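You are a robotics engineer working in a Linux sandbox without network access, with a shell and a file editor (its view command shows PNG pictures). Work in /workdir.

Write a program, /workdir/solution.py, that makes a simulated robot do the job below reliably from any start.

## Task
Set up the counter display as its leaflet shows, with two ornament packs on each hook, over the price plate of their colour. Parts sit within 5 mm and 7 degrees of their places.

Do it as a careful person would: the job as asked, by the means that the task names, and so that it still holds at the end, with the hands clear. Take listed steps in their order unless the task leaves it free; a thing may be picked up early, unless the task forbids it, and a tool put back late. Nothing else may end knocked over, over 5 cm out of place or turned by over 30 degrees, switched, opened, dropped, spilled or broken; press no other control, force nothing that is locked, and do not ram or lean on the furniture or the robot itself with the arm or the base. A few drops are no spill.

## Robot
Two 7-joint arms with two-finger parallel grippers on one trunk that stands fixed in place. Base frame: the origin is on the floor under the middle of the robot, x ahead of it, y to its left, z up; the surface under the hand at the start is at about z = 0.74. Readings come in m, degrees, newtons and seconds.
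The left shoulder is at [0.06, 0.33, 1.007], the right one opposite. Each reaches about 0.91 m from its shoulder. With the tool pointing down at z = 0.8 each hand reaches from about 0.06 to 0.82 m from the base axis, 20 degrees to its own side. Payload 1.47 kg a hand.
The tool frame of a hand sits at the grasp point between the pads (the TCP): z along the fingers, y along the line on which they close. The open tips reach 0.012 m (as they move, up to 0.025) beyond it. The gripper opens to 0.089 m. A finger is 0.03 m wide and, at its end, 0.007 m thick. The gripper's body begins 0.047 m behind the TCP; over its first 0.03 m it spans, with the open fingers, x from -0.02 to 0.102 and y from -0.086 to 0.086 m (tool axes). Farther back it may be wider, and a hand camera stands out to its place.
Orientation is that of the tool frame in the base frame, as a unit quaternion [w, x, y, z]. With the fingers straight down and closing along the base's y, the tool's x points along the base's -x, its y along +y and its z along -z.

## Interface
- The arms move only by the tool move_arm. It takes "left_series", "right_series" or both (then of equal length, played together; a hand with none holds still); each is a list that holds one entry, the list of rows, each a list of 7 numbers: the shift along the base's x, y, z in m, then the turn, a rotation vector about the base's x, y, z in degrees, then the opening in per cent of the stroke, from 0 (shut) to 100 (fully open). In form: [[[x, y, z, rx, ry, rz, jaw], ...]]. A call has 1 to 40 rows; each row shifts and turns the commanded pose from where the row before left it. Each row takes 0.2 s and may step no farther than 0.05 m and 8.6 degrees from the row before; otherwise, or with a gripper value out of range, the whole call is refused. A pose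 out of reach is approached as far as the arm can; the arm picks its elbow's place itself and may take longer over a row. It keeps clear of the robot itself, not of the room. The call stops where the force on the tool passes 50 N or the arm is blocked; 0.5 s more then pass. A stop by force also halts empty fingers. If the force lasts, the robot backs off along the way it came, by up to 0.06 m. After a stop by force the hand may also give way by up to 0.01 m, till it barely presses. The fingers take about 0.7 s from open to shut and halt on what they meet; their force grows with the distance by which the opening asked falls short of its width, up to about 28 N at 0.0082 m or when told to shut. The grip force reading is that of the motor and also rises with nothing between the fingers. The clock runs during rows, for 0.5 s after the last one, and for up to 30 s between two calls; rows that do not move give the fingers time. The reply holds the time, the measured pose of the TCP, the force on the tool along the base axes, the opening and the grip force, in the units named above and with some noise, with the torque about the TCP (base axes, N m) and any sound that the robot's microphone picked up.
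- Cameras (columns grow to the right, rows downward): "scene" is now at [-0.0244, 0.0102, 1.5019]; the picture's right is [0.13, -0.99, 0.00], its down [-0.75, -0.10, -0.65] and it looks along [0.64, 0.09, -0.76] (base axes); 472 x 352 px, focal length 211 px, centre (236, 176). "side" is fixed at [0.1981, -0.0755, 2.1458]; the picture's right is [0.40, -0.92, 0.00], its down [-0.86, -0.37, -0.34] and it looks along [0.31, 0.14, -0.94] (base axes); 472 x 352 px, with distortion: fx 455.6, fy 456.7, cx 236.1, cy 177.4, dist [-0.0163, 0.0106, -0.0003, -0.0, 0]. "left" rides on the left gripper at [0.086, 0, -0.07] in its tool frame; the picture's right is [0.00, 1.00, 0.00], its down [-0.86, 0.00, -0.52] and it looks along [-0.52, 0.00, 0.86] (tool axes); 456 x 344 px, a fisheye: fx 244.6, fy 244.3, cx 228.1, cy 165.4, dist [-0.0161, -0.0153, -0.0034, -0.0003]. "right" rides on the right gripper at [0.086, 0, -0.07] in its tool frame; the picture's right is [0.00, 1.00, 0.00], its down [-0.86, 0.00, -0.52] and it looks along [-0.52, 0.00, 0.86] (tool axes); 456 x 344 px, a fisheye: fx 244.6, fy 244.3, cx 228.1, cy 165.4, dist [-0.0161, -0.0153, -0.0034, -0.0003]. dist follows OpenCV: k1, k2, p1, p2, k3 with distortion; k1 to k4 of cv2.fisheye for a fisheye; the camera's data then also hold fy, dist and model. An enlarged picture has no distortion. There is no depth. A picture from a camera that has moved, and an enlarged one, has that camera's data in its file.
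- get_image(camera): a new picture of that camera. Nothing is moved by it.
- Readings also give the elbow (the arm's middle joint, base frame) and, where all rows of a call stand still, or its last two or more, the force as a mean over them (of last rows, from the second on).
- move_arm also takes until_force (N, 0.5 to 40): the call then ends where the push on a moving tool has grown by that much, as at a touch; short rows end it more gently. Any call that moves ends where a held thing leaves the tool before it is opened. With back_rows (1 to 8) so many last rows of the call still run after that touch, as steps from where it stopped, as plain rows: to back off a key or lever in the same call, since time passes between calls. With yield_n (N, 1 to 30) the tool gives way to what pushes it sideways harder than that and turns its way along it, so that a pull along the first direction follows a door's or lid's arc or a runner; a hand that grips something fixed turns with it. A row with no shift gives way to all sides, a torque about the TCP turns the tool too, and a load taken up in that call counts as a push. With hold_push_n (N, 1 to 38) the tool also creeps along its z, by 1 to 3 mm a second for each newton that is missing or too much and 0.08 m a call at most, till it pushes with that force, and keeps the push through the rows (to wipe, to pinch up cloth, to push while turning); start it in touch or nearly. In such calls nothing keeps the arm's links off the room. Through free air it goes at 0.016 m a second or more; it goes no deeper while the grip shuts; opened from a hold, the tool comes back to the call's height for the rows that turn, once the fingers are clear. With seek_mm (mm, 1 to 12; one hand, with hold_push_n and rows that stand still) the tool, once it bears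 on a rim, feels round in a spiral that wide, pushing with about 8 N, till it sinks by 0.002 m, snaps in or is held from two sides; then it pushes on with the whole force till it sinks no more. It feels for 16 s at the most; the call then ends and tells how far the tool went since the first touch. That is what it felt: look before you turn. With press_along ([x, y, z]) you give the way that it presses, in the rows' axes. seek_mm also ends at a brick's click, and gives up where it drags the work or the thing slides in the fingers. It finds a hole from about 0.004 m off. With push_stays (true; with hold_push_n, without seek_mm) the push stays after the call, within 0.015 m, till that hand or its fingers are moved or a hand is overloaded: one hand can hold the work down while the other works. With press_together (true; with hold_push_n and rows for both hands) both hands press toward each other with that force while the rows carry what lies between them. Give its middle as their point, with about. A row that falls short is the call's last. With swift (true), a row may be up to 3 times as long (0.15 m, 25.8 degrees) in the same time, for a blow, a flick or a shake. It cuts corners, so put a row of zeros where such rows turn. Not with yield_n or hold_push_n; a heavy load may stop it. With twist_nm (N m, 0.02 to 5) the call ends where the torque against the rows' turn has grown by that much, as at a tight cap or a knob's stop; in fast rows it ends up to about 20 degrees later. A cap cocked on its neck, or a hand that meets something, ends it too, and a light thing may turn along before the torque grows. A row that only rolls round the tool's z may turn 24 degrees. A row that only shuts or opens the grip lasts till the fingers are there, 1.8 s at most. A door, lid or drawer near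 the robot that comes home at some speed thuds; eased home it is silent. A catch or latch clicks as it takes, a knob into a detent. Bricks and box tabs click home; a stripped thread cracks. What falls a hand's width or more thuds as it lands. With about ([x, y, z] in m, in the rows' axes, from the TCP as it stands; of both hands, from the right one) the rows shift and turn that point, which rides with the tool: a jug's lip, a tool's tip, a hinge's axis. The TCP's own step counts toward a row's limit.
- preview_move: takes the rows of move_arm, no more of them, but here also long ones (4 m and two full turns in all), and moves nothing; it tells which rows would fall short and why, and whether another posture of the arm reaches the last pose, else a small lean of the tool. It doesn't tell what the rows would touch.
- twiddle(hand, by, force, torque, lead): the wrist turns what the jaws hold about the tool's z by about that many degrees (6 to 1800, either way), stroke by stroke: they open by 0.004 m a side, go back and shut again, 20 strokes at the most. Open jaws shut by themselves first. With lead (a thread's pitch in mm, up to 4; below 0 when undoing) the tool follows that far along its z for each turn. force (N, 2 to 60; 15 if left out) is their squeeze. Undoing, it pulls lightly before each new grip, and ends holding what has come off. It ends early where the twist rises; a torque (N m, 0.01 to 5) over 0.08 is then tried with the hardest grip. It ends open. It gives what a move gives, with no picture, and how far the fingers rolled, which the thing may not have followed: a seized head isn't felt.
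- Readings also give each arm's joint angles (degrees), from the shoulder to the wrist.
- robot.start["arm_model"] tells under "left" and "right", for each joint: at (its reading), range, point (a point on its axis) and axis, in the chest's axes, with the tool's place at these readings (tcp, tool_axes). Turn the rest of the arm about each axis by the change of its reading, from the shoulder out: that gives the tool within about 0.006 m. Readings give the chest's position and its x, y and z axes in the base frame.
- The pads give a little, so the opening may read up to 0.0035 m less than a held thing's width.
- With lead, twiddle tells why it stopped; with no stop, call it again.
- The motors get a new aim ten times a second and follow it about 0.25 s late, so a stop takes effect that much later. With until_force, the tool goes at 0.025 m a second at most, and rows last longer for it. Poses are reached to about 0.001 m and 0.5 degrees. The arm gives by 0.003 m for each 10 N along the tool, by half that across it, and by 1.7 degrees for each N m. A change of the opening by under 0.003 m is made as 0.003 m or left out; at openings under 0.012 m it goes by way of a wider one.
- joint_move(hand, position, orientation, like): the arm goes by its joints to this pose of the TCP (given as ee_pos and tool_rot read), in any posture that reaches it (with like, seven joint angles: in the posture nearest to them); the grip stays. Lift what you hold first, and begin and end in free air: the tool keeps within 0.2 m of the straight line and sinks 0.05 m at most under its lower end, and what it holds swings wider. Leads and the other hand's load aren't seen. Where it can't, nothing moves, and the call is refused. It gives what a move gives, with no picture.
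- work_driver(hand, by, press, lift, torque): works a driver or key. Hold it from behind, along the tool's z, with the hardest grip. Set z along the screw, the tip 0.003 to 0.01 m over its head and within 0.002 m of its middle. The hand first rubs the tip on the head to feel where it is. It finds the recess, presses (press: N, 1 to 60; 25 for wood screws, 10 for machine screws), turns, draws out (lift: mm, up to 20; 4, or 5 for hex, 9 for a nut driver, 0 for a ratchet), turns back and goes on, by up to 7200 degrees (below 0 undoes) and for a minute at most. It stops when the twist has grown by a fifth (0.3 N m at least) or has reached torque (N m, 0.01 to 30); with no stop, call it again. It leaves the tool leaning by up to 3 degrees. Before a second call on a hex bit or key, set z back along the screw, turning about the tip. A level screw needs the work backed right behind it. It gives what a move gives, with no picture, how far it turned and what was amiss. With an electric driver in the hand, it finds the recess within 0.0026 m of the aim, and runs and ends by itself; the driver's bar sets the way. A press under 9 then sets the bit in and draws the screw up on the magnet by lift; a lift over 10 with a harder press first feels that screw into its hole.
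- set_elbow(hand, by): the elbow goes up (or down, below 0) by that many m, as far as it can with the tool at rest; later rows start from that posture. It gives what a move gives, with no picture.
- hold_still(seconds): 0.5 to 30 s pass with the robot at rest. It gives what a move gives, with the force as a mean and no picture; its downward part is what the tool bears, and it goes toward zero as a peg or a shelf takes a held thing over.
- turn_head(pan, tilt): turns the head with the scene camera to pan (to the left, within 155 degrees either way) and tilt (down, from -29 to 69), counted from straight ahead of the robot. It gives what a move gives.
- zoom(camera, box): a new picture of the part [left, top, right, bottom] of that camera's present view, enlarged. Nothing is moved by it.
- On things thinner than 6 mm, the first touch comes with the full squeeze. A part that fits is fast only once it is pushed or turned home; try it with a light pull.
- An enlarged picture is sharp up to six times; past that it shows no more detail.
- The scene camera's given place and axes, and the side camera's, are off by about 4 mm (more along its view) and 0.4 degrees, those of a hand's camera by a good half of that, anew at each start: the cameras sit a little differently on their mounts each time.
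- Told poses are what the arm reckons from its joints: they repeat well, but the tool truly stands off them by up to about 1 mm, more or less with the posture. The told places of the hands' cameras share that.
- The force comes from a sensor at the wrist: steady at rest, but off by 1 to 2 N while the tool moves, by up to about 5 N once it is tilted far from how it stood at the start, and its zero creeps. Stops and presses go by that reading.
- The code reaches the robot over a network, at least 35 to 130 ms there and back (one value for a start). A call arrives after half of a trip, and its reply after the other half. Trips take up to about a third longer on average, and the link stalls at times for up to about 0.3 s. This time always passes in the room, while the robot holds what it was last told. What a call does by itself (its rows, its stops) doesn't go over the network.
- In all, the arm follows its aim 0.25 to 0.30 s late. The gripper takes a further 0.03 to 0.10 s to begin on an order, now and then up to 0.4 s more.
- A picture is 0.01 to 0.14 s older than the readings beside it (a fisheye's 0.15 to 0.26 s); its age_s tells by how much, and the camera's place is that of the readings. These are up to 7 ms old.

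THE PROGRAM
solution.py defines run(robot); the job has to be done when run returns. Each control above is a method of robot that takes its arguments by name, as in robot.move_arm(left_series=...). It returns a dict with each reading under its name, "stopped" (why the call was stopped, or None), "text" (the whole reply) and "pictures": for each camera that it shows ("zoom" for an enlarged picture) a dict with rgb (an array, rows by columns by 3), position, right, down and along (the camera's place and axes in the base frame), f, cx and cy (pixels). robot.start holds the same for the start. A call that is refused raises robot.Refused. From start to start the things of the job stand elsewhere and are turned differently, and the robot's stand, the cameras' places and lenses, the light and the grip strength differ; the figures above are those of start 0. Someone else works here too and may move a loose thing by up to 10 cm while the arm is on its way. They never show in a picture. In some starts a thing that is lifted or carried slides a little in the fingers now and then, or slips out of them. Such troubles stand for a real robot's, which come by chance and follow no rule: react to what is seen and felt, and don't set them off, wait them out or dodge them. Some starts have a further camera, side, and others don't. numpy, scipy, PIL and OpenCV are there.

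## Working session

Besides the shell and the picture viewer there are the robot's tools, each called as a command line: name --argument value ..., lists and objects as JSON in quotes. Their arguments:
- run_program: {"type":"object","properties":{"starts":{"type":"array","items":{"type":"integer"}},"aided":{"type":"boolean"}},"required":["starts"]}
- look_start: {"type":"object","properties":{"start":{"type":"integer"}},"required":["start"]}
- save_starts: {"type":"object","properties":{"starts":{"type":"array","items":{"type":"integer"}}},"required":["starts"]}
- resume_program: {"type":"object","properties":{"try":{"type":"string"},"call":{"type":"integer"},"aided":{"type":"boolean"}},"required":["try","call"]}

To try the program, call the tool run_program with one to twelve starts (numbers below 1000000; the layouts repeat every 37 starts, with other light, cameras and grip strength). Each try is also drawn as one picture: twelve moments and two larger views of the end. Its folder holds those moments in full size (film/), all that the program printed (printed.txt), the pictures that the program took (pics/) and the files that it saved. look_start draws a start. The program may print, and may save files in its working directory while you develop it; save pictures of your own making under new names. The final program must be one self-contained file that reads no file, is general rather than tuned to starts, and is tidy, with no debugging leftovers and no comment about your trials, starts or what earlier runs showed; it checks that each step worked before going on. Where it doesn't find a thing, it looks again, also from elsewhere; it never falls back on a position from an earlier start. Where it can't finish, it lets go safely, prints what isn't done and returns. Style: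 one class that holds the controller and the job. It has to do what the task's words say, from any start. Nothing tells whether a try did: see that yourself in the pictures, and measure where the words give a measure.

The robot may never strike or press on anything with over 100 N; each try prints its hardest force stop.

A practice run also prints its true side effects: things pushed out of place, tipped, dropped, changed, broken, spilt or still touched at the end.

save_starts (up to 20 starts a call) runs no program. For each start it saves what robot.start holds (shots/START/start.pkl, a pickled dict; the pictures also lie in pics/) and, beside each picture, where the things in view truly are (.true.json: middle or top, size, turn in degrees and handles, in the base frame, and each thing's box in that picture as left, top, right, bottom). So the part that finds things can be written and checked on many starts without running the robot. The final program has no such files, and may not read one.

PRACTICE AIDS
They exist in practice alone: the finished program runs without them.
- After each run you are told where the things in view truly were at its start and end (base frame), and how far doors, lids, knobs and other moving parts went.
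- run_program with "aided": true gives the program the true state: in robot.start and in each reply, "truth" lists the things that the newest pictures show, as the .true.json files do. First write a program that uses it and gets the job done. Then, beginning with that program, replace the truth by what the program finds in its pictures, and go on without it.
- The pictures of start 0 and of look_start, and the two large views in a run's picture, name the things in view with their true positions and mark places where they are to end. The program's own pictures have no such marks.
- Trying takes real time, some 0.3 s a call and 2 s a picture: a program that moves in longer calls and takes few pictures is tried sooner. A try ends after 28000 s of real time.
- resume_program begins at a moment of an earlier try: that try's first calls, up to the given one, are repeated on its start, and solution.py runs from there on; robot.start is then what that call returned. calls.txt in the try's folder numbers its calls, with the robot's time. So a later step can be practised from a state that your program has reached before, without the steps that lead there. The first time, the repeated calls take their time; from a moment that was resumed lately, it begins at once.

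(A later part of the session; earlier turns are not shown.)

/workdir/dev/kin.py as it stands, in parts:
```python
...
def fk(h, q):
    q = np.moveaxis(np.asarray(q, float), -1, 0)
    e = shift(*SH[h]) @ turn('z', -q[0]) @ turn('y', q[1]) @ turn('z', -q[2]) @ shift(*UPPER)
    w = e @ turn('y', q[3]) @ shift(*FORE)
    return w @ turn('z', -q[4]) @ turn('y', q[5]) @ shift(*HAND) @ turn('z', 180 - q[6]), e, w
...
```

run_program --starts '[0]' --aided true

```text
start 0: the program ran to its end; ended at 95 s after 65 calls; force stops 0; side effects: none; picture: runs/007_start0/film.png
truly, at the start (base frame, m): display base middle [0.648, 0.062, 0.763], turned -64.0 degrees; slotted upright middle [0.705, 0.427, 0.82], turned -85.0 degrees; slotted upright middle [0.71, 0.357, 0.82], turned 95.0 degrees; notched crossbar middle [0.48, 0.122, 0.755], turned -92.0 degrees; bar hook middle [0.695, 0.489, 0.755], turned 80.0 degrees; snowflake ornament pack middle [0.827, -0.113, 0.778], turned 155.0 degrees; snowflake ornament pack middle [0.451, -0.103, 0.778], turned 127.0 degrees; price plate middle [0.623, 0.385, 0.76], turned -85.0 degrees; bar hook middle [0.427, 0.26, 0.755], turned -179.0 degrees; penguin ornament pack middle [0.879, -0.194, 0.778], turned -78.0 degrees; penguin ornament pack middle [0.644, -0.236, 0.778], turned -140.0 degrees; price plate middle [0.663, 0.388, 0.76], turned -85.0 degrees; bar hook middle [0.772, 0.462, 0.755], turned 14.0 degrees; star ornament pack middle [0.464, -0.192, 0.778], turned -77.0 degrees; star ornament pack middle [0.638, -0.159, 0.778], turned 75.0 degrees; price plate middle [0.583, 0.382, 0.76], turned -85.0 degrees
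truly, at the end (base frame, m): display base middle [0.648, 0.062, 0.763], turned -64.0 degrees; slotted upright middle [0.705, 0.427, 0.82], turned -85.0 degrees; slotted upright middle [0.71, 0.357, 0.82], turned 95.0 degrees; notched crossbar middle [0.48, 0.122, 0.755], turned -92.0 degrees; bar hook middle [0.695, 0.489, 0.755], turned 80.0 degrees; snowflake ornament pack middle [0.827, -0.113, 0.778], turned 155.0 degrees; snowflake ornament pack middle [0.451, -0.103, 0.778], turned 127.0 degrees; price plate middle [0.623, 0.385, 0.76], turned -85.0 degrees; bar hook middle [0.427, 0.26, 0.755], turned -179.0 degrees; penguin ornament pack middle [0.879, -0.194, 0.778], turned -78.0 degrees; penguin ornament pack middle [0.644, -0.236, 0.778], turned -140.0 degrees; price plate middle [0.663, 0.388, 0.76], turned -85.0 degrees; bar hook middle [0.772, 0.462, 0.755], turned 14.0 degrees; star ornament pack middle [0.464, -0.192, 0.778], turned -77.0 degrees; star ornament pack middle [0.638, -0.159, 0.778], turned 75.0 degrees; price plate middle [0.583, 0.382, 0.76], turned -85.0 degrees
0] sw 1 [-0.2, -0.1, -0.2]
  mv [0, 0, 60, 0, 0, 0] dt 1.1 ([-0.3, -0.3, -0.1], [0.1, -0.06, 0.16]) None [-52.4, -20.0, 1.6, 118.5, 0.5, 81.4, -110.7] sw 1 [0.1, 0.0, -0.4]
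want sw 0.36605283512702275
REFUSED right [-37. -21.   1. 138.  27.  41. 126.] it found no way there; nothing moved
  mv [0, 0, 0, 0, 0, 0] dt 0.9 ([-150.1, -520.0, 60.1], [31.22, 17.98, -116.52]) None [62.4, -79.8, -45.3, 111.0, -59.6, 125.6, -52.8] sw -107 [0.1, 0.1, 0.2]
  mv [0, 0, -60, 0, 0, 0] dt 1.2 ([-149.6, -519.7, 59.4], [31.22, 17.98, -116.52]) None [59.3, -87.2, -49.7, 120.4, -64.3, 122.2, -52.0] sw -107 [0.0, -0.1, -0.1]
  mv [0, 0, 0, 0, 0, 0] dt 1.0 ([-149.6, -519.8, 59.8], [31.22, 17.98, -116.52]) None [59.3, -87.2, -49.6, 120.4, -64.3, 122.2, -52.0] sw -107 [0.1, 0.0, 0.1]
  mv [0, 0, 60, 0, 0, 0] dt 1.1 ([-150.0, -520.3, 59.9], [31.22, 17.98, -116.52]) None [62.6, -80.0, -45.2, 111.0, -59.7, 125.8, -52.7] sw -107 [0.2, -0.4, -0.3]
want sw -16.365014781753334
jm right dt 3.0 [53.0, -18.0, -49.0, 127.0, -20.0, 47.0, -165.0] dq [2.2, -0.8, -1.8, -0.0, -1.8, 0.4, 1.2] ([-0.4, 0.2, -0.1], [-0.25, -0.04, 0.07]) None sw -18
  mv [0, 0, 0, 0, 0, 0] dt 0.8 ([-0.4, 0.1, 0.1], [-0.23, -0.15, -0.04]) None [55.3, -19.2, -50.6, 126.8, -22.4, 47.1, -163.7] sw -18 [0.1, 0.0, 0.3]
  mv [0, 0, -60, 0, 0, 0] dt 1.2 ([0.2, -0.5, -0.2], [-0.34, -0.15, -0.06]) None [56.7, -13.9, -55.3, 133.4, -20.2, 35.9, -165.3] sw -13 [0.2, -0.1, 0.1]
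  mv [0, 0, 0, 0, 0, 0] dt 1.1 ([-0.2, -0.3, 0.2], [-0.23, -0.15, -0.04]) None [56.6, -14.0, -55.1, 133.4, -20.3, 35.9, -165.3] sw -13 [0.2, 0.0, 0.1]
  mv [0, 0, 60, 0, 0, 0] dt 1.0 ([-0.2, -0.1, -0.3], [-0.25, -0.15, 0.07]) None [54.8, -19.0, -50.2, 126.8, -22.0, 46.9, -164.1] sw -17 [0.1, 0.1, 0.0]
want sw 41.87349869919817
jm right dt 6.9 [-80.0, -38.0, 66.0, 124.0, 46.0, 59.0, 147.0] dq [1.5, 1.5, -0.7, 0.5, -1.4, -1.4, 0.9] ([-0.6, -0.2, 0.1], [0.02, -0.28, -0.11]) None sw 40
  mv [0, 0, 0, 0, 0, 0] dt 0.8 ([-0.6, 0.0, 0.2], [0.0, -0.28, 0.0]) None [-78.4, -36.3, 65.7, 124.7, 45.0, 57.4, 147.9] sw 40 [0.1, -0.1, 0.1]
  mv [0, 0, -60, 0, 0, 0] dt 1.4 ([-0.1, -0.5, -0.6], [0.0, -0.15, 0.0]) None [-81.5, -34.6, 74.1, 130.6, 49.5, 48.2, 144.9] sw 37 [0.2, 0.1, 0.2]
  mv [0, 0, 0, 0, 0, 0] dt 1.0 ([-0.3, 0.4, 0.3], [-0.02, -0.15, 0.11]) None [-81.3, -34.7, 73.9, 130.5, 49.5, 48.3, 145.0] sw 37 [0.2, 0.0, 0.1]
  mv [0, 0, 60, 0, 0, 0] dt 1.2 ([-0.4, -0.1, 0.5], [-0.02, -0.15, 0.11]) None [-78.7, -36.2, 65.9, 124.5, 44.8, 57.6, 148.0] sw 40 [0.3, -0.1, -0.1]
```

```bash
cd /workdir; head -75 runs/007_start0/printed.txt | cut -c1-260
```

```text
jm left dt 3.0 [-53.0, -20.0, 2.0, 118.0, 1.0, 82.0, -111.0] dq [-1.2, 0.1, 0.8, -0.0, 0.5, -0.1, -0.5] ([-0.3, 0.4, -0.7], [-0.16, -0.04, -0.0]) None sw 1
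time_s: 3.0
left_ee_pos: [0.2997, 0.6204, 1.0793]
left_tool_rot: [0.001, 0.866, -0.5, 0.001]
left_contact_force: [-0.3, -0.1, -0.4]
left_ft_torque: [0.02, -0.04, 0.0]
left_opening: 0.0888
left_gripper_force: 0.0
left_joint angles: [-53.9, -19.7, 2.7, 118.2, 1.1, 81.5, -111.5]
left_elbow: [0.033, 0.289, 1.301]
right_ee_pos: [0.4534, -0.0951, 1.0454]
right_tool_rot: [0.001, 0.0, 1.0, 0.0]
right_contact_force: [0.1, 0.1, -0.1]
right_ft_torque: [-0.02, 0.02, 0.0]
right_opening: 0.0888
right_gripper_force: 0.1
right_joint angles: [30.6, -4.2, 0.2, 108.7, 0.0, 75.4, -149.2]
right_elbow: [0.0869, -0.3138, 1.3029]
chest position: [0.0001, -0.0001, 1.007]
chest axes: [[1.0, 0.0001, 0.0], [-0.0001, 1.0, 0.0], [0.0, 0.0, 1.0]]
head pan, tilt: [7.5, 49.5]
jm right dt 2.7 [53.0, -20.0, -2.0, 118.0, -1.0, 82.0, 111.0] dq [9.8, -60.1, -43.4, -7.2, -59.0, 44.1, -163.6] ([0.4, 0.3, -0.4], [0.0, 0.0, 0.26]) None sw -107
want sw -7.985493060464373
jm left dt 3.2 [67.0, -9.0, -51.0, 121.0, -16.0, 36.0, -165.0] dq [-3.0, 0.5, 2.7, 0.0, 1.3, -0.2, -1.1] ([0.2, -0.4, 0.2], [0.0, -0.03, -0.22]) None sw -7
  mv [0, 0, 0, 0, 0, 0] dt 0.8 ([0.1, 0.1, 0.2], [-0.14, -0.01, -0.13]) None [64.0, -8.4, -48.2, 120.8, -14.4, 35.5, -166.1] sw -7 [-0.5, -0.2, 0.8]
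  mv [0, 0, -60, 0, 0, 0] dt 1.2 ([0.0, 0.2, -0.1], [-0.14, -0.01, -0.13]) None [64.0, -3.0, -50.0, 127.3, -9.1, 24.9, -169.4] sw -3 [-0.3, -0.1, 0.3]
  mv [0, 0, 0, 0, 0, 0] dt 1.1 ([0.0, 0.4, 0.2], [-0.14, -0.01, -0.13]) None [64.0, -3.0, -50.0, 127.3, -9.2, 24.9, -169.4] sw -3 [-0.3, 0.0, 0.6]
  mv [0.2, 0, 0, 0, 0, 0] dt 0.8 ([-0.3, 0.4, 0.1], [-0.14, -0.01, -0.13]) None [64.0, -3.0, -50.0, 127.3, -9.2, 24.9, -169.4] sw -3 [-0.5, -0.1, 0.7]
  mv [0, 0.2, 0, 0, 0, 0] dt 0.8 ([-0.3, 0.2, 0.1], [-0.14, -0.01, -0.13]) None [64.0, -3.0, -50.0, 127.3, -9.2, 24.9, -169.4] sw -3 [-0.5, -0.2, 0.6]
  mv [0, -0.5, 0, 0, 0, 0] dt 0.9 ([0.1, -0.2, 0.2], [-0.14, -0.01, -0.13]) None [64.0, -2.9, -49.9, 127.3, -9.1, 24.9, -169.3] sw -2 [-0.5, -0.2, 0.3]
  mv [-1, 0, 0, 0, 0, 0] dt 0.8 ([-0.0, -0.3, 0.1], [-0.06, -0.02, 0.01]) None [63.9, -3.2, -49.8, 127.4, -9.6, 24.9, -168.9] sw -3 [-0.6, -0.4, 0.5]
  mv [0, 0, 0, 0, 0.3, 0] dt 0.8 ([-0.0, -0.3, 0.2], [-0.03, -0.32, -0.1]) None [63.9, -3.2, -49.8, 127.4, -9.6, 24.9, -169.0] sw -3 [-0.7, -0.1, 0.4]
  mv [0, 0, 0, 0, 0, 0.5] dt 0.9 ([0.1, -0.4, 0.3], [-0.21, 0.2, -0.18]) None [64.0, -2.9, -49.8, 126.9, -9.2, 25.7, -168.7] sw -2 [-0.8, -0.3, 0.2]
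  mv [0, 0, -10, 0, 0, 0] dt 1.6 ([-0.2, 0.3, 0.0], [-0.21, 0.2, -0.18]) None [63.9, -1.8, -50.0, 128.0, -7.7, 23.9, -169.8] sw -1 [0.0, -0.1, 0.3]
  mv [0, 0, -10, 0, 0, 0] dt 2.6 ([-0.0, 0.4, 0.4], [-0.21, 0.2, -0.18]) None [63.8, -0.5, -50.0, 128.8, -5.7, 22.1, -171.2] sw -0 [-0.6, -0.4, 0.4]
  mv [0, 0, -30, 0, 0, 0] dt 1.9 ([-0.4, -0.2, -0.9], [-0.13, 0.19, -0.04]) None [61.4, 3.9, -47.5, 131.1, 1.8, 16.9, -176.5] sw 3 [-0.4, -0.2, 0.3]
  mv [0, 0, 60, 0, 0, 0] dt 1.0 ([-0.3, 0.1, 0.4], [-0.21, 0.17, -0.19]) None [61.5, -4.0, -47.2, 126.1, -10.2, 27.4, -168.1] sw -3 [-0.4, -0.1, 0.1]
want sw 29.157722862422027
jm left dt 1.5 [90.0, 30.0, -66.0, 102.0, 5.0, 25.0, -147.0] dq [-1.9, -1.9, 2.6, 0.1, -4.7, -0.2, 3.1] ([-0.2, -0.9, 0.0], [-0.02, -0.03, -0.26]) None sw 27
  mv [0, 0, 0, 0, 0, 0] dt 0.8 ([-0.2, 0.1, -0.4], [0.0, -0.13, 0.0]) None [87.8, 28.1, -63.2, 102.6, 0.1, 25.0, -143.7] sw 27 [-0.9, -0.5, 0.4]
  mv [0, 0, -60, 0, 0, 0] dt 1.4 ([0.2, 0.2, -0.3], [0.0, -0.13, 0.0]) None [84.4, 31.9, -58.8, 107.3, 0.9, 17.0, -141.4] sw 28 [-0.9, -0.4, 0.7]
  mv [0, 0, 0, 0, 0, 0] dt 1.0 ([0.1, 0.0, 0.1], [-0.11, -0.13, -0.04]) None [84.4, 31.9, -58.8, 107.2, 0.9, 17.0, -141.4] sw 28 [-0.7, -0.4, 0.7]
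  mv [0.2, 0, 0, 0, 0, 0] dt 0.8 ([-0.1, 0.0, 0.1], [0.0, -0.13, 0.0]) None [84.4, 31.9, -58.8, 107.3, 0.9, 17.0, -141.4] sw 28 [-0.6, -0.2, 0.6]
  mv [0, 0.2, 0, 0, 0, 0] dt 0.9 ([-0.1, -0.2, 0.1], [0.0, -0.13, 0.0]) None [84.4, 31.9, -58.8, 107.3, 0.9, 17.0, -141.4] sw 28 [-0.8, -0.3, 0.8]
  mv [0, -0.5, 0, 0, 0, 0] dt 0.8 ([-0.1, 0.3, 0.1], [0.0, -0.13, 0.0]) None [84.4, 31.9, -58.8, 107.3, 0.9, 17.0, -141.4] sw 28 [-0.8, -0.3, 0.7]
  mv [-1, 0, 0, 0, 0, 0] dt 0.8 ([-0.2, 0.3, -0.1], [0.0, -0.13, 0.0]) None [84.7, 31.8, -59.0, 107.5, 0.8, 17.0, -141.3] sw 28 [-0.8, -0.2, 0.5]
  mv [0, 0, 0, 0, 0.3, 0] dt 0.9 ([0.1, 0.3, 0.1], [-0.11, 0.14, -0.04]) None [84.2, 31.5, -58.4, 107.1, 0.9, 17.6, -141.7] sw 27 [-0.8, -0.3, 0.2]
  mv [0, 0, 0, 0, 0, 0.5] dt 0.8 ([0.0, 0.1, 0.3], [-0.17, 0.14, -0.08]) None [84.5, 31.8, -58.8, 106.9, 0.9, 18.0, -141.1] sw 28 [-0.7, -0.4, 0.5]
  mv [0, 0, -10, 0, 0, 0] dt 1.7 ([-0.1, 0.3, -0.2], [-0.07, 0.14, -0.03]) None [83.9, 32.6, -58.0, 107.5, 1.1, 16.7, -140.7] sw 28 [-0.6, -0.3, 0.6]
  mv [0, 0, -10, 0, 0, 0] dt 2.6 ([0.1, -0.1, 0.0], [-0.17, 0.14, -0.08]) None [83.2, 33.4, -57.1, 108.0, 1.2, 15.5, -140.3] sw 28 [-0.8, -0.6, 0.6]
  mv [0, 0, -30, 0, 0, 0] dt 1.8 ([0.0, 0.1, -0.3], [-0.17, 0.14, -0.08]) None [82.1, 36.6, -55.5, 109.4, 4.7, 11.8, -141.3] sw 30 [-0.6, -0.3, 0.6]
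  mv [0, 0, 60, 0, 0, 0] dt 1.1 ([-0.8, -0.3, -0.4], [-0.17, 0.14, -0.08]) None [85.2, 31.1, -59.6, 106.3, 0.8, 19.3, -141.5] sw 27 [-0.7, -0.3, 0.2]
want sw -29.209629861845663
jm left dt 4.0 [65.0, -29.0, -49.0, 120.0, -22.0, 81.0, 24.0] dq [-4.0, 2.0, 2.5, 0.2, 2.2, -1.0, -2.0] ([0.3, 0.2, -0.1], [0.0, 0.0, 0.11]) None sw -26
  mv [0, 0, 0, 0, 0, 0] dt 0.8 ([0.4, 0.3, 0.1], [0.0, 0.0, -0.0]) None [61.3, -26.8, -46.2, 120.0, -19.3, 79.8, 21.9] sw -26 [-0.1, 0.1, 0.0]
  mv [0, 0, -60, 0, 0, 0] dt 1.2 ([-0.6, 0.3, -0.2], [-0.0, 0.11, 0.11]) None [61.0, -25.9, -49.3, 128.8, -20.5, 70.0, 22.2] sw -24 [-0.2, 0.6, -0.4]
  mv [0, 0, 0, 0, 0, 0] dt 1.0 ([-0.6, -0.1, 0.2], [0.0, 0.0, -0.0]) None [61.1, -25.9, -49.2, 128.8, -20.6, 70.1, 22.2] sw -24 [-0.1, 0.0, -0.2]
  mv [0, 0, 60, 0, 0, 0] dt 1.1 ([-0.1, 0.2, 0.1], [0.0, 0.0, -0.0]) None [61.4, -27.0, -46.1, 120.1, -19.4, 79.9, 22.0] sw -26 [-0.1, -0.1, 0.0]
want sw -0.8718480854215725
jm left dt 3.6 [7.0, -17.0, -2.0, 121.0, -1.0, 76.0, 165.0] dq [0.2, 0.0, 0.1, 0.1, -0.1, -0.1, 0.4] ([-0.1, -0.6, -0.5], [0.23, -0.04, 0.19]) None sw -1
  mv [0, 0, 0, 0, 0, 0] dt 0.8 ([-0.2, -0.6, -0.4], [0.23, -0.04, 0.08]) None [7.1, -17.2, -2.2, 120.9, -0.8, 76.2, 165.3] sw -1 [0.0, -0.1, 0.0]
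  mv [0, 0, -60, 0, 0, 0] dt 1.3 ([0.0, -0.2, 0.3], [0.25, 0.07, 0.08]) None [6.6, -15.8, -1.9, 129.5, -0.8, 66.4, 165.2] sw -1 [-0.2, 0.3, 0.0]
  mv [0, 0, 0, 0, 0, 0] dt 1.0 ([-0.1, -0.2, 0.7], [0.23, -0.04, 0.08]) None [6.6, -15.9, -1.9, 129.5, -0.8, 66.4, 165.2] sw -1 [-0.1, 0.2, -0.1]
  mv [0, 0, 60, 0, 0, 0] dt 1.0 ([-0.6, -0.4, 0.0], [0.23, -0.04, 0.08]) None [6.2, -17.3, -1.4, 120.9, -0.6, 76.3, 165.1] sw -1 [0.1, 0.2, 0.0]
want sw -2.125083161302647
jm left dt 4.7 [43.0, 12.0, 9.0, 95.0, -14.0, 89.0, -36.0] dq [-4.2, 0.4, 4.9, -0.3, -1.0, 0.6, 0.6] ([-0.3, 0.2, -0.2], [0.2, 0.16, 0.03]) None sw -3
  mv [0, 0, 0, 0, 0, 0] dt 0.9 ([-0.1, 0.4, 0.1], [0.2, 0.16, 0.03]) None [38.4, 12.7, 13.7, 95.1, -15.0, 89.1, -35.3] sw -3 [0.2, 0.1, 0.1]
  mv [0, 0, -60, 0, 0, 0] dt 1.2 ([-0.3, -0.2, 0.0], [0.12, -0.08, -0.01]) None [41.8, 14.4, 9.5, 102.5, -14.9, 79.7, -33.8] sw -3 [0.0, 0.1, 0.3]
  mv [0, 0, 0, 0, 0, 0] dt 1.0 ([-0.4, -0.1, 0.1], [-0.04, 0.08, 0.01]) None [41.7, 14.3, 9.6, 102.6, -14.9, 79.7, -33.8] sw -3 [0.0, 0.1, -0.2]
  mv [0, 0, 60, 0, 0, 0] dt 1.1 ([0.0, -0.1, -0.6], [-0.05, 0.09, -0.07]) None [41.7, 12.4, 10.0, 95.4, -14.3, 88.5, -35.9] sw -2 [0.2, 0.3, -0.4]
want sw 0.9212810211722803
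jm left dt 2.8 [-53.0, -20.0, 2.0, 118.0, 1.0, 82.0, -111.0] dq [-1.4, -0.2, 1.1, 0.1, 0.5, -0.2, -0.2] ([-0.3, 0.1, 0.3], [0.14, -0.21, 0.16]) None sw 2
  mv [0, 0, 0, 0, 0, 0] dt 0.8 ([-0.2, 0.1, 0.4], [0.1, -0.06, 0.16]) None [-54.1, -20.0, 3.0, 118.3, 1.0, 81.5, -111.2] sw 2 [0.0, 0.1, -0.5]
  mv [0, 0, -60, 0, 0, 0] dt 1.3 ([0.1, 0.3, -0.6], [0.1, -0.06, 0.16]) None [-53.2, -19.7, 2.4, 128.0, 0.8, 71.5, -111.0] sw 1 [-0.1, -0.1, -0.1]
  mv [0, 0, 0, 0, 0, 0] dt 1.0 ([0.1, 0.2, -0.3], [0.1, -0.06, 0.16]) None [-53.2, -19.7, 2.4, 128.1, 0.8, 71.5, -111.0] sw 1 [-0.2, -0.1, -0.2]
```

```bash
cd /workdir/dev; python3 - <<'E'
import pickle,numpy as np
st=pickle.load(open('../shots/0/start.pkl','rb'))
print(np.round(st['arm_model']['right']['axis'],2),st['arm_model']['right']['range'])
print(sorted(set(round(pickle.load(open(f'../shots/{s}/start.pkl','rb'))['pictures']['scene']['f']) for s in range(37))))
print(sorted(set(round(pickle.load(open(f'../shots/{s}/start.pkl','rb'))['pictures']['left']['f']) for s in range(37))))
print(set((k,v['rgb'].shape,v.get('model'),'dist' in v) for s in range(37) for k,v in pickle.load(open(f'../shots/{s}/start.pkl','rb'))['pictures'].items()))
E
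cat > t2.py <<'E'
def run(robot):
    for h,s in(('left',1),('right',-1)):
        q=np.array([-53.,-20,2,118,1,82,-111]); T=fk('left',q)[0]; M=np.diag([1,s,1,1.]); T=M@T@M
        o=Rotation.from_matrix(T[:3,:3]).as_quat()
        r=robot.joint_move(hand=h,position=(T[:3,3]/1000).tolist(),orientation=[o[3],*o[:3]],like=q.tolist()); print(r[h+'_joint angles'],r['stopped'])
    robot.turn_head(pan=3,tilt=48)
    p=robot.get_image(camera='scene')['pictures']['scene']
    X=np.array([[x,y,z] for x,z,ys in((.2,.74,(-.42,.45)),(.45,.74,(-.55,.62)),(.95,.95,(-.55,.62))) for y in ys])-p['position']
    u=np.c_[p['cx']+p['f']*(X@p['right'])/(X@p['along']),p['cy']+p['f']*(X@p['down'])/(X@p['along'])]
    lo,hi=u.min(0),u.max(0); H,W=p['rgb'].shape[:2]; k=min(6,*(3*np.array([W,H])/(hi-lo))); size=np.array([W,H])/k; o=(lo+hi)/2-1.5*size
    print(k,k*p['f'],lo,hi)
    tiles=[]
    for j in range(3):
        for i in range(3):
            a=o+size*[i,j]; tiles.append(robot.zoom(camera='scene',box=[*map(float,a),*map(float,a+size)])['pictures']['zoom'])
    print([(t['f'],t['cx'],t['cy']) for t in tiles])
    pickle.dump((p,tiles),open('survey.pkl','wb'))
E
cat kin.py t2.py > ../solution.py
```

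```text
[[ 0.    0.    1.  ]
 [-0.51  0.86  0.  ]
 [-0.06 -0.04  1.  ]
 [-0.51  0.86 -0.  ]
 [ 0.83  0.5  -0.25]
 [-0.51  0.86  0.  ]
 [ 0.    0.   -1.  ]] [[-175.0, 175.0], [-116.0, 118.0], [-175.0, 175.0], [-3.0, 181.0], [-175.0, 175.0], [-95.0, 178.0], [-175.0, 175.0]]
[179, 180, 182, 184, 185, 189, 190, 196, 197, 203, 205, 211, 212, 216, 218, 221, 223, 224, 225, 227, 229, 230, 231, 232, 233, 237, 240, 241, 243, 244]
[245]
{('left', (344, 456, 3), 'fisheye', True), ('right', (344, 456, 3), 'fisheye', True), ('scene', (352, 472, 3), None, False), ('side', (352, 472, 3), 'radial', True)}
```

run_program --starts '[0,1]' --aided true

```text
start 0: the program ran to its end; ended at 8 s after 13 calls; force stops 0; side effects: none; picture: runs/008_start0/film.png
truly, at the start (base frame, m): display base middle [0.648, 0.062, 0.763], turned -64.0 degrees; slotted upright middle [0.705, 0.427, 0.82], turned -85.0 degrees; slotted upright middle [0.71, 0.357, 0.82], turned 95.0 degrees; notched crossbar middle [0.48, 0.122, 0.755], turned -92.0 degrees; bar hook middle [0.695, 0.489, 0.755], turned 80.0 degrees; snowflake ornament pack middle [0.827, -0.113, 0.778], turned 155.0 degrees; snowflake ornament pack middle [0.451, -0.103, 0.778], turned 127.0 degrees; price plate middle [0.623, 0.385, 0.76], turned -85.0 degrees; bar hook middle [0.427, 0.26, 0.755], turned -179.0 degrees; penguin ornament pack middle [0.879, -0.194, 0.778], turned -78.0 degrees; penguin ornament pack middle [0.644, -0.236, 0.778], turned -140.0 degrees; price plate middle [0.663, 0.388, 0.76], turned -85.0 degrees; bar hook middle [0.772, 0.462, 0.755], turned 14.0 degrees; star ornament pack middle [0.464, -0.192, 0.778], turned -77.0 degrees; star ornament pack middle [0.638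, -0.159, 0.778], turned 75.0 degrees; price plate middle [0.583, 0.382, 0.76], turned -85.0 degrees
truly, at the end (base frame, m): display base middle [0.648, 0.062, 0.763], turned -64.0 degrees; slotted upright middle [0.705, 0.427, 0.82], turned -85.0 degrees; slotted upright middle [0.71, 0.357, 0.82], turned 95.0 degrees; notched crossbar middle [0.48, 0.122, 0.755], turned -92.0 degrees; bar hook middle [0.695, 0.489, 0.755], turned 80.0 degrees; snowflake ornament pack middle [0.827, -0.113, 0.778], turned 155.0 degrees; snowflake ornament pack middle [0.451, -0.103, 0.778], turned 127.0 degrees; price plate middle [0.623, 0.385, 0.76], turned -85.0 degrees; bar hook middle [0.427, 0.26, 0.755], turned -179.0 degrees; penguin ornament pack middle [0.879, -0.194, 0.778], turned -78.0 degrees; penguin ornament pack middle [0.644, -0.236, 0.778], turned -140.0 degrees; price plate middle [0.663, 0.388, 0.76], turned -85.0 degrees; bar hook middle [0.772, 0.462, 0.755], turned 14.0 degrees; star ornament pack middle [0.464, -0.192, 0.778], turned -77.0 degrees; star ornament pack middle [0.638, -0.159, 0.778], turned 75.0 degrees; price plate middle [0.583, 0.382, 0.76], turned -85.0 degrees
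[-53.4, -20.1, 2.2, 118.1, 1.3, 82.0, -111.1] None
[-53.5, -20.1, 2.4, 118.1, 1.1, 81.8, -111.1] None
5.0703954850442825 1071.8816055383613 [ 98.45202169 102.48611354] [377.72017822 285.20432734]
[(1072.3, 697.6, 437.7), (1071.8, 225.6, 437.6), (1071.8, -246.4, 437.6), (1070.8, 696.9, 85.6), (1070.8, 225.6, 85.6), (1070.8, -245.9, 85.6), (1072.3, 697.6, -266.8), (1071.8, 225.6, -266.6), (1071.8, -246.4, -266.6)]

start 1: the program ran to its end; ended at 8 s after 13 calls; force stops 0; side effects: none; picture: runs/008_start1/film.png
truly, at the start (base frame, m): display base middle [0.704, 0.069, 0.763], turned -93.0 degrees; slotted upright middle [0.78, 0.365, 0.82], turned -107.0 degrees; slotted upright middle [0.76, 0.298, 0.82], turned 73.0 degrees; notched crossbar middle [0.535, 0.115, 0.755], turned -91.0 degrees; bar hook middle [0.528, 0.356, 0.755], turned 93.0 degrees; snowflake ornament pack middle [0.598, 0.07, 0.778], turned -75.0 degrees; snowflake ornament pack middle [0.581, -0.23, 0.778], turned -167.0 degrees; price plate middle [0.689, 0.357, 0.76], turned -107.0 degrees; bar hook middle [0.648, 0.53, 0.755], turned 93.0 degrees; penguin ornament pack middle [0.715, -0.204, 0.778], turned -16.0 degrees; penguin ornament pack middle [0.81, -0.046, 0.778], turned 77.0 degrees; price plate middle [0.727, 0.345, 0.76], turned -107.0 degrees; bar hook middle [0.542, 0.497, 0.755], turned 70.0 degrees; star ornament pack middle [0.482, 0.092, 0.778], turned 73.0 degrees; star ornament pack middle [0.804, -0.119, 0.778], turned 88.0 degrees; price plate middle [0.65, 0.368, 0.76], turned -107.0 degrees
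truly, at the end (base frame, m): display base middle [0.704, 0.069, 0.763], turned -93.0 degrees; slotted upright middle [0.78, 0.365, 0.82], turned -107.0 degrees; slotted upright middle [0.76, 0.298, 0.82], turned 73.0 degrees; notched crossbar middle [0.535, 0.115, 0.755], turned -91.0 degrees; bar hook middle [0.528, 0.356, 0.755], turned 93.0 degrees; snowflake ornament pack middle [0.598, 0.07, 0.778], turned -75.0 degrees; snowflake ornament pack middle [0.581, -0.23, 0.778], turned -167.0 degrees; price plate middle [0.689, 0.357, 0.76], turned -107.0 degrees; bar hook middle [0.648, 0.53, 0.755], turned 93.0 degrees; penguin ornament pack middle [0.715, -0.204, 0.778], turned -16.0 degrees; penguin ornament pack middle [0.81, -0.046, 0.778], turned 77.0 degrees; price plate middle [0.727, 0.345, 0.76], turned -107.0 degrees; bar hook middle [0.542, 0.497, 0.755], turned 70.0 degrees; star ornament pack middle [0.482, 0.092, 0.778], turned 73.0 degrees; star ornament pack middle [0.804, -0.119, 0.778], turned 88.0 degrees; price plate middle [0.65, 0.368, 0.76], turned -107.0 degrees
[-53.7, -19.9, 2.4, 118.0, 1.4, 82.0, -111.1] None
[-53.6, -20.0, 2.4, 118.0, 1.2, 82.1, -111.4] None
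5.237054438431454 1071.5013381030756 [102.71472974 105.12274001] [373.09572666 281.90095628]
[(1071.9, 698.3, 436.3), (1070.8, 226.1, 436.1), (1071.9, -246.2, 436.3), (1071.9, 698.3, 84.3), (1070.8, 226.1, 84.4), (1071.9, -246.2, 84.3), (1071.9, 698.3, -267.7), (1070.8, 226.1, -267.2), (1071.9, -246.2, -267.7)]
```

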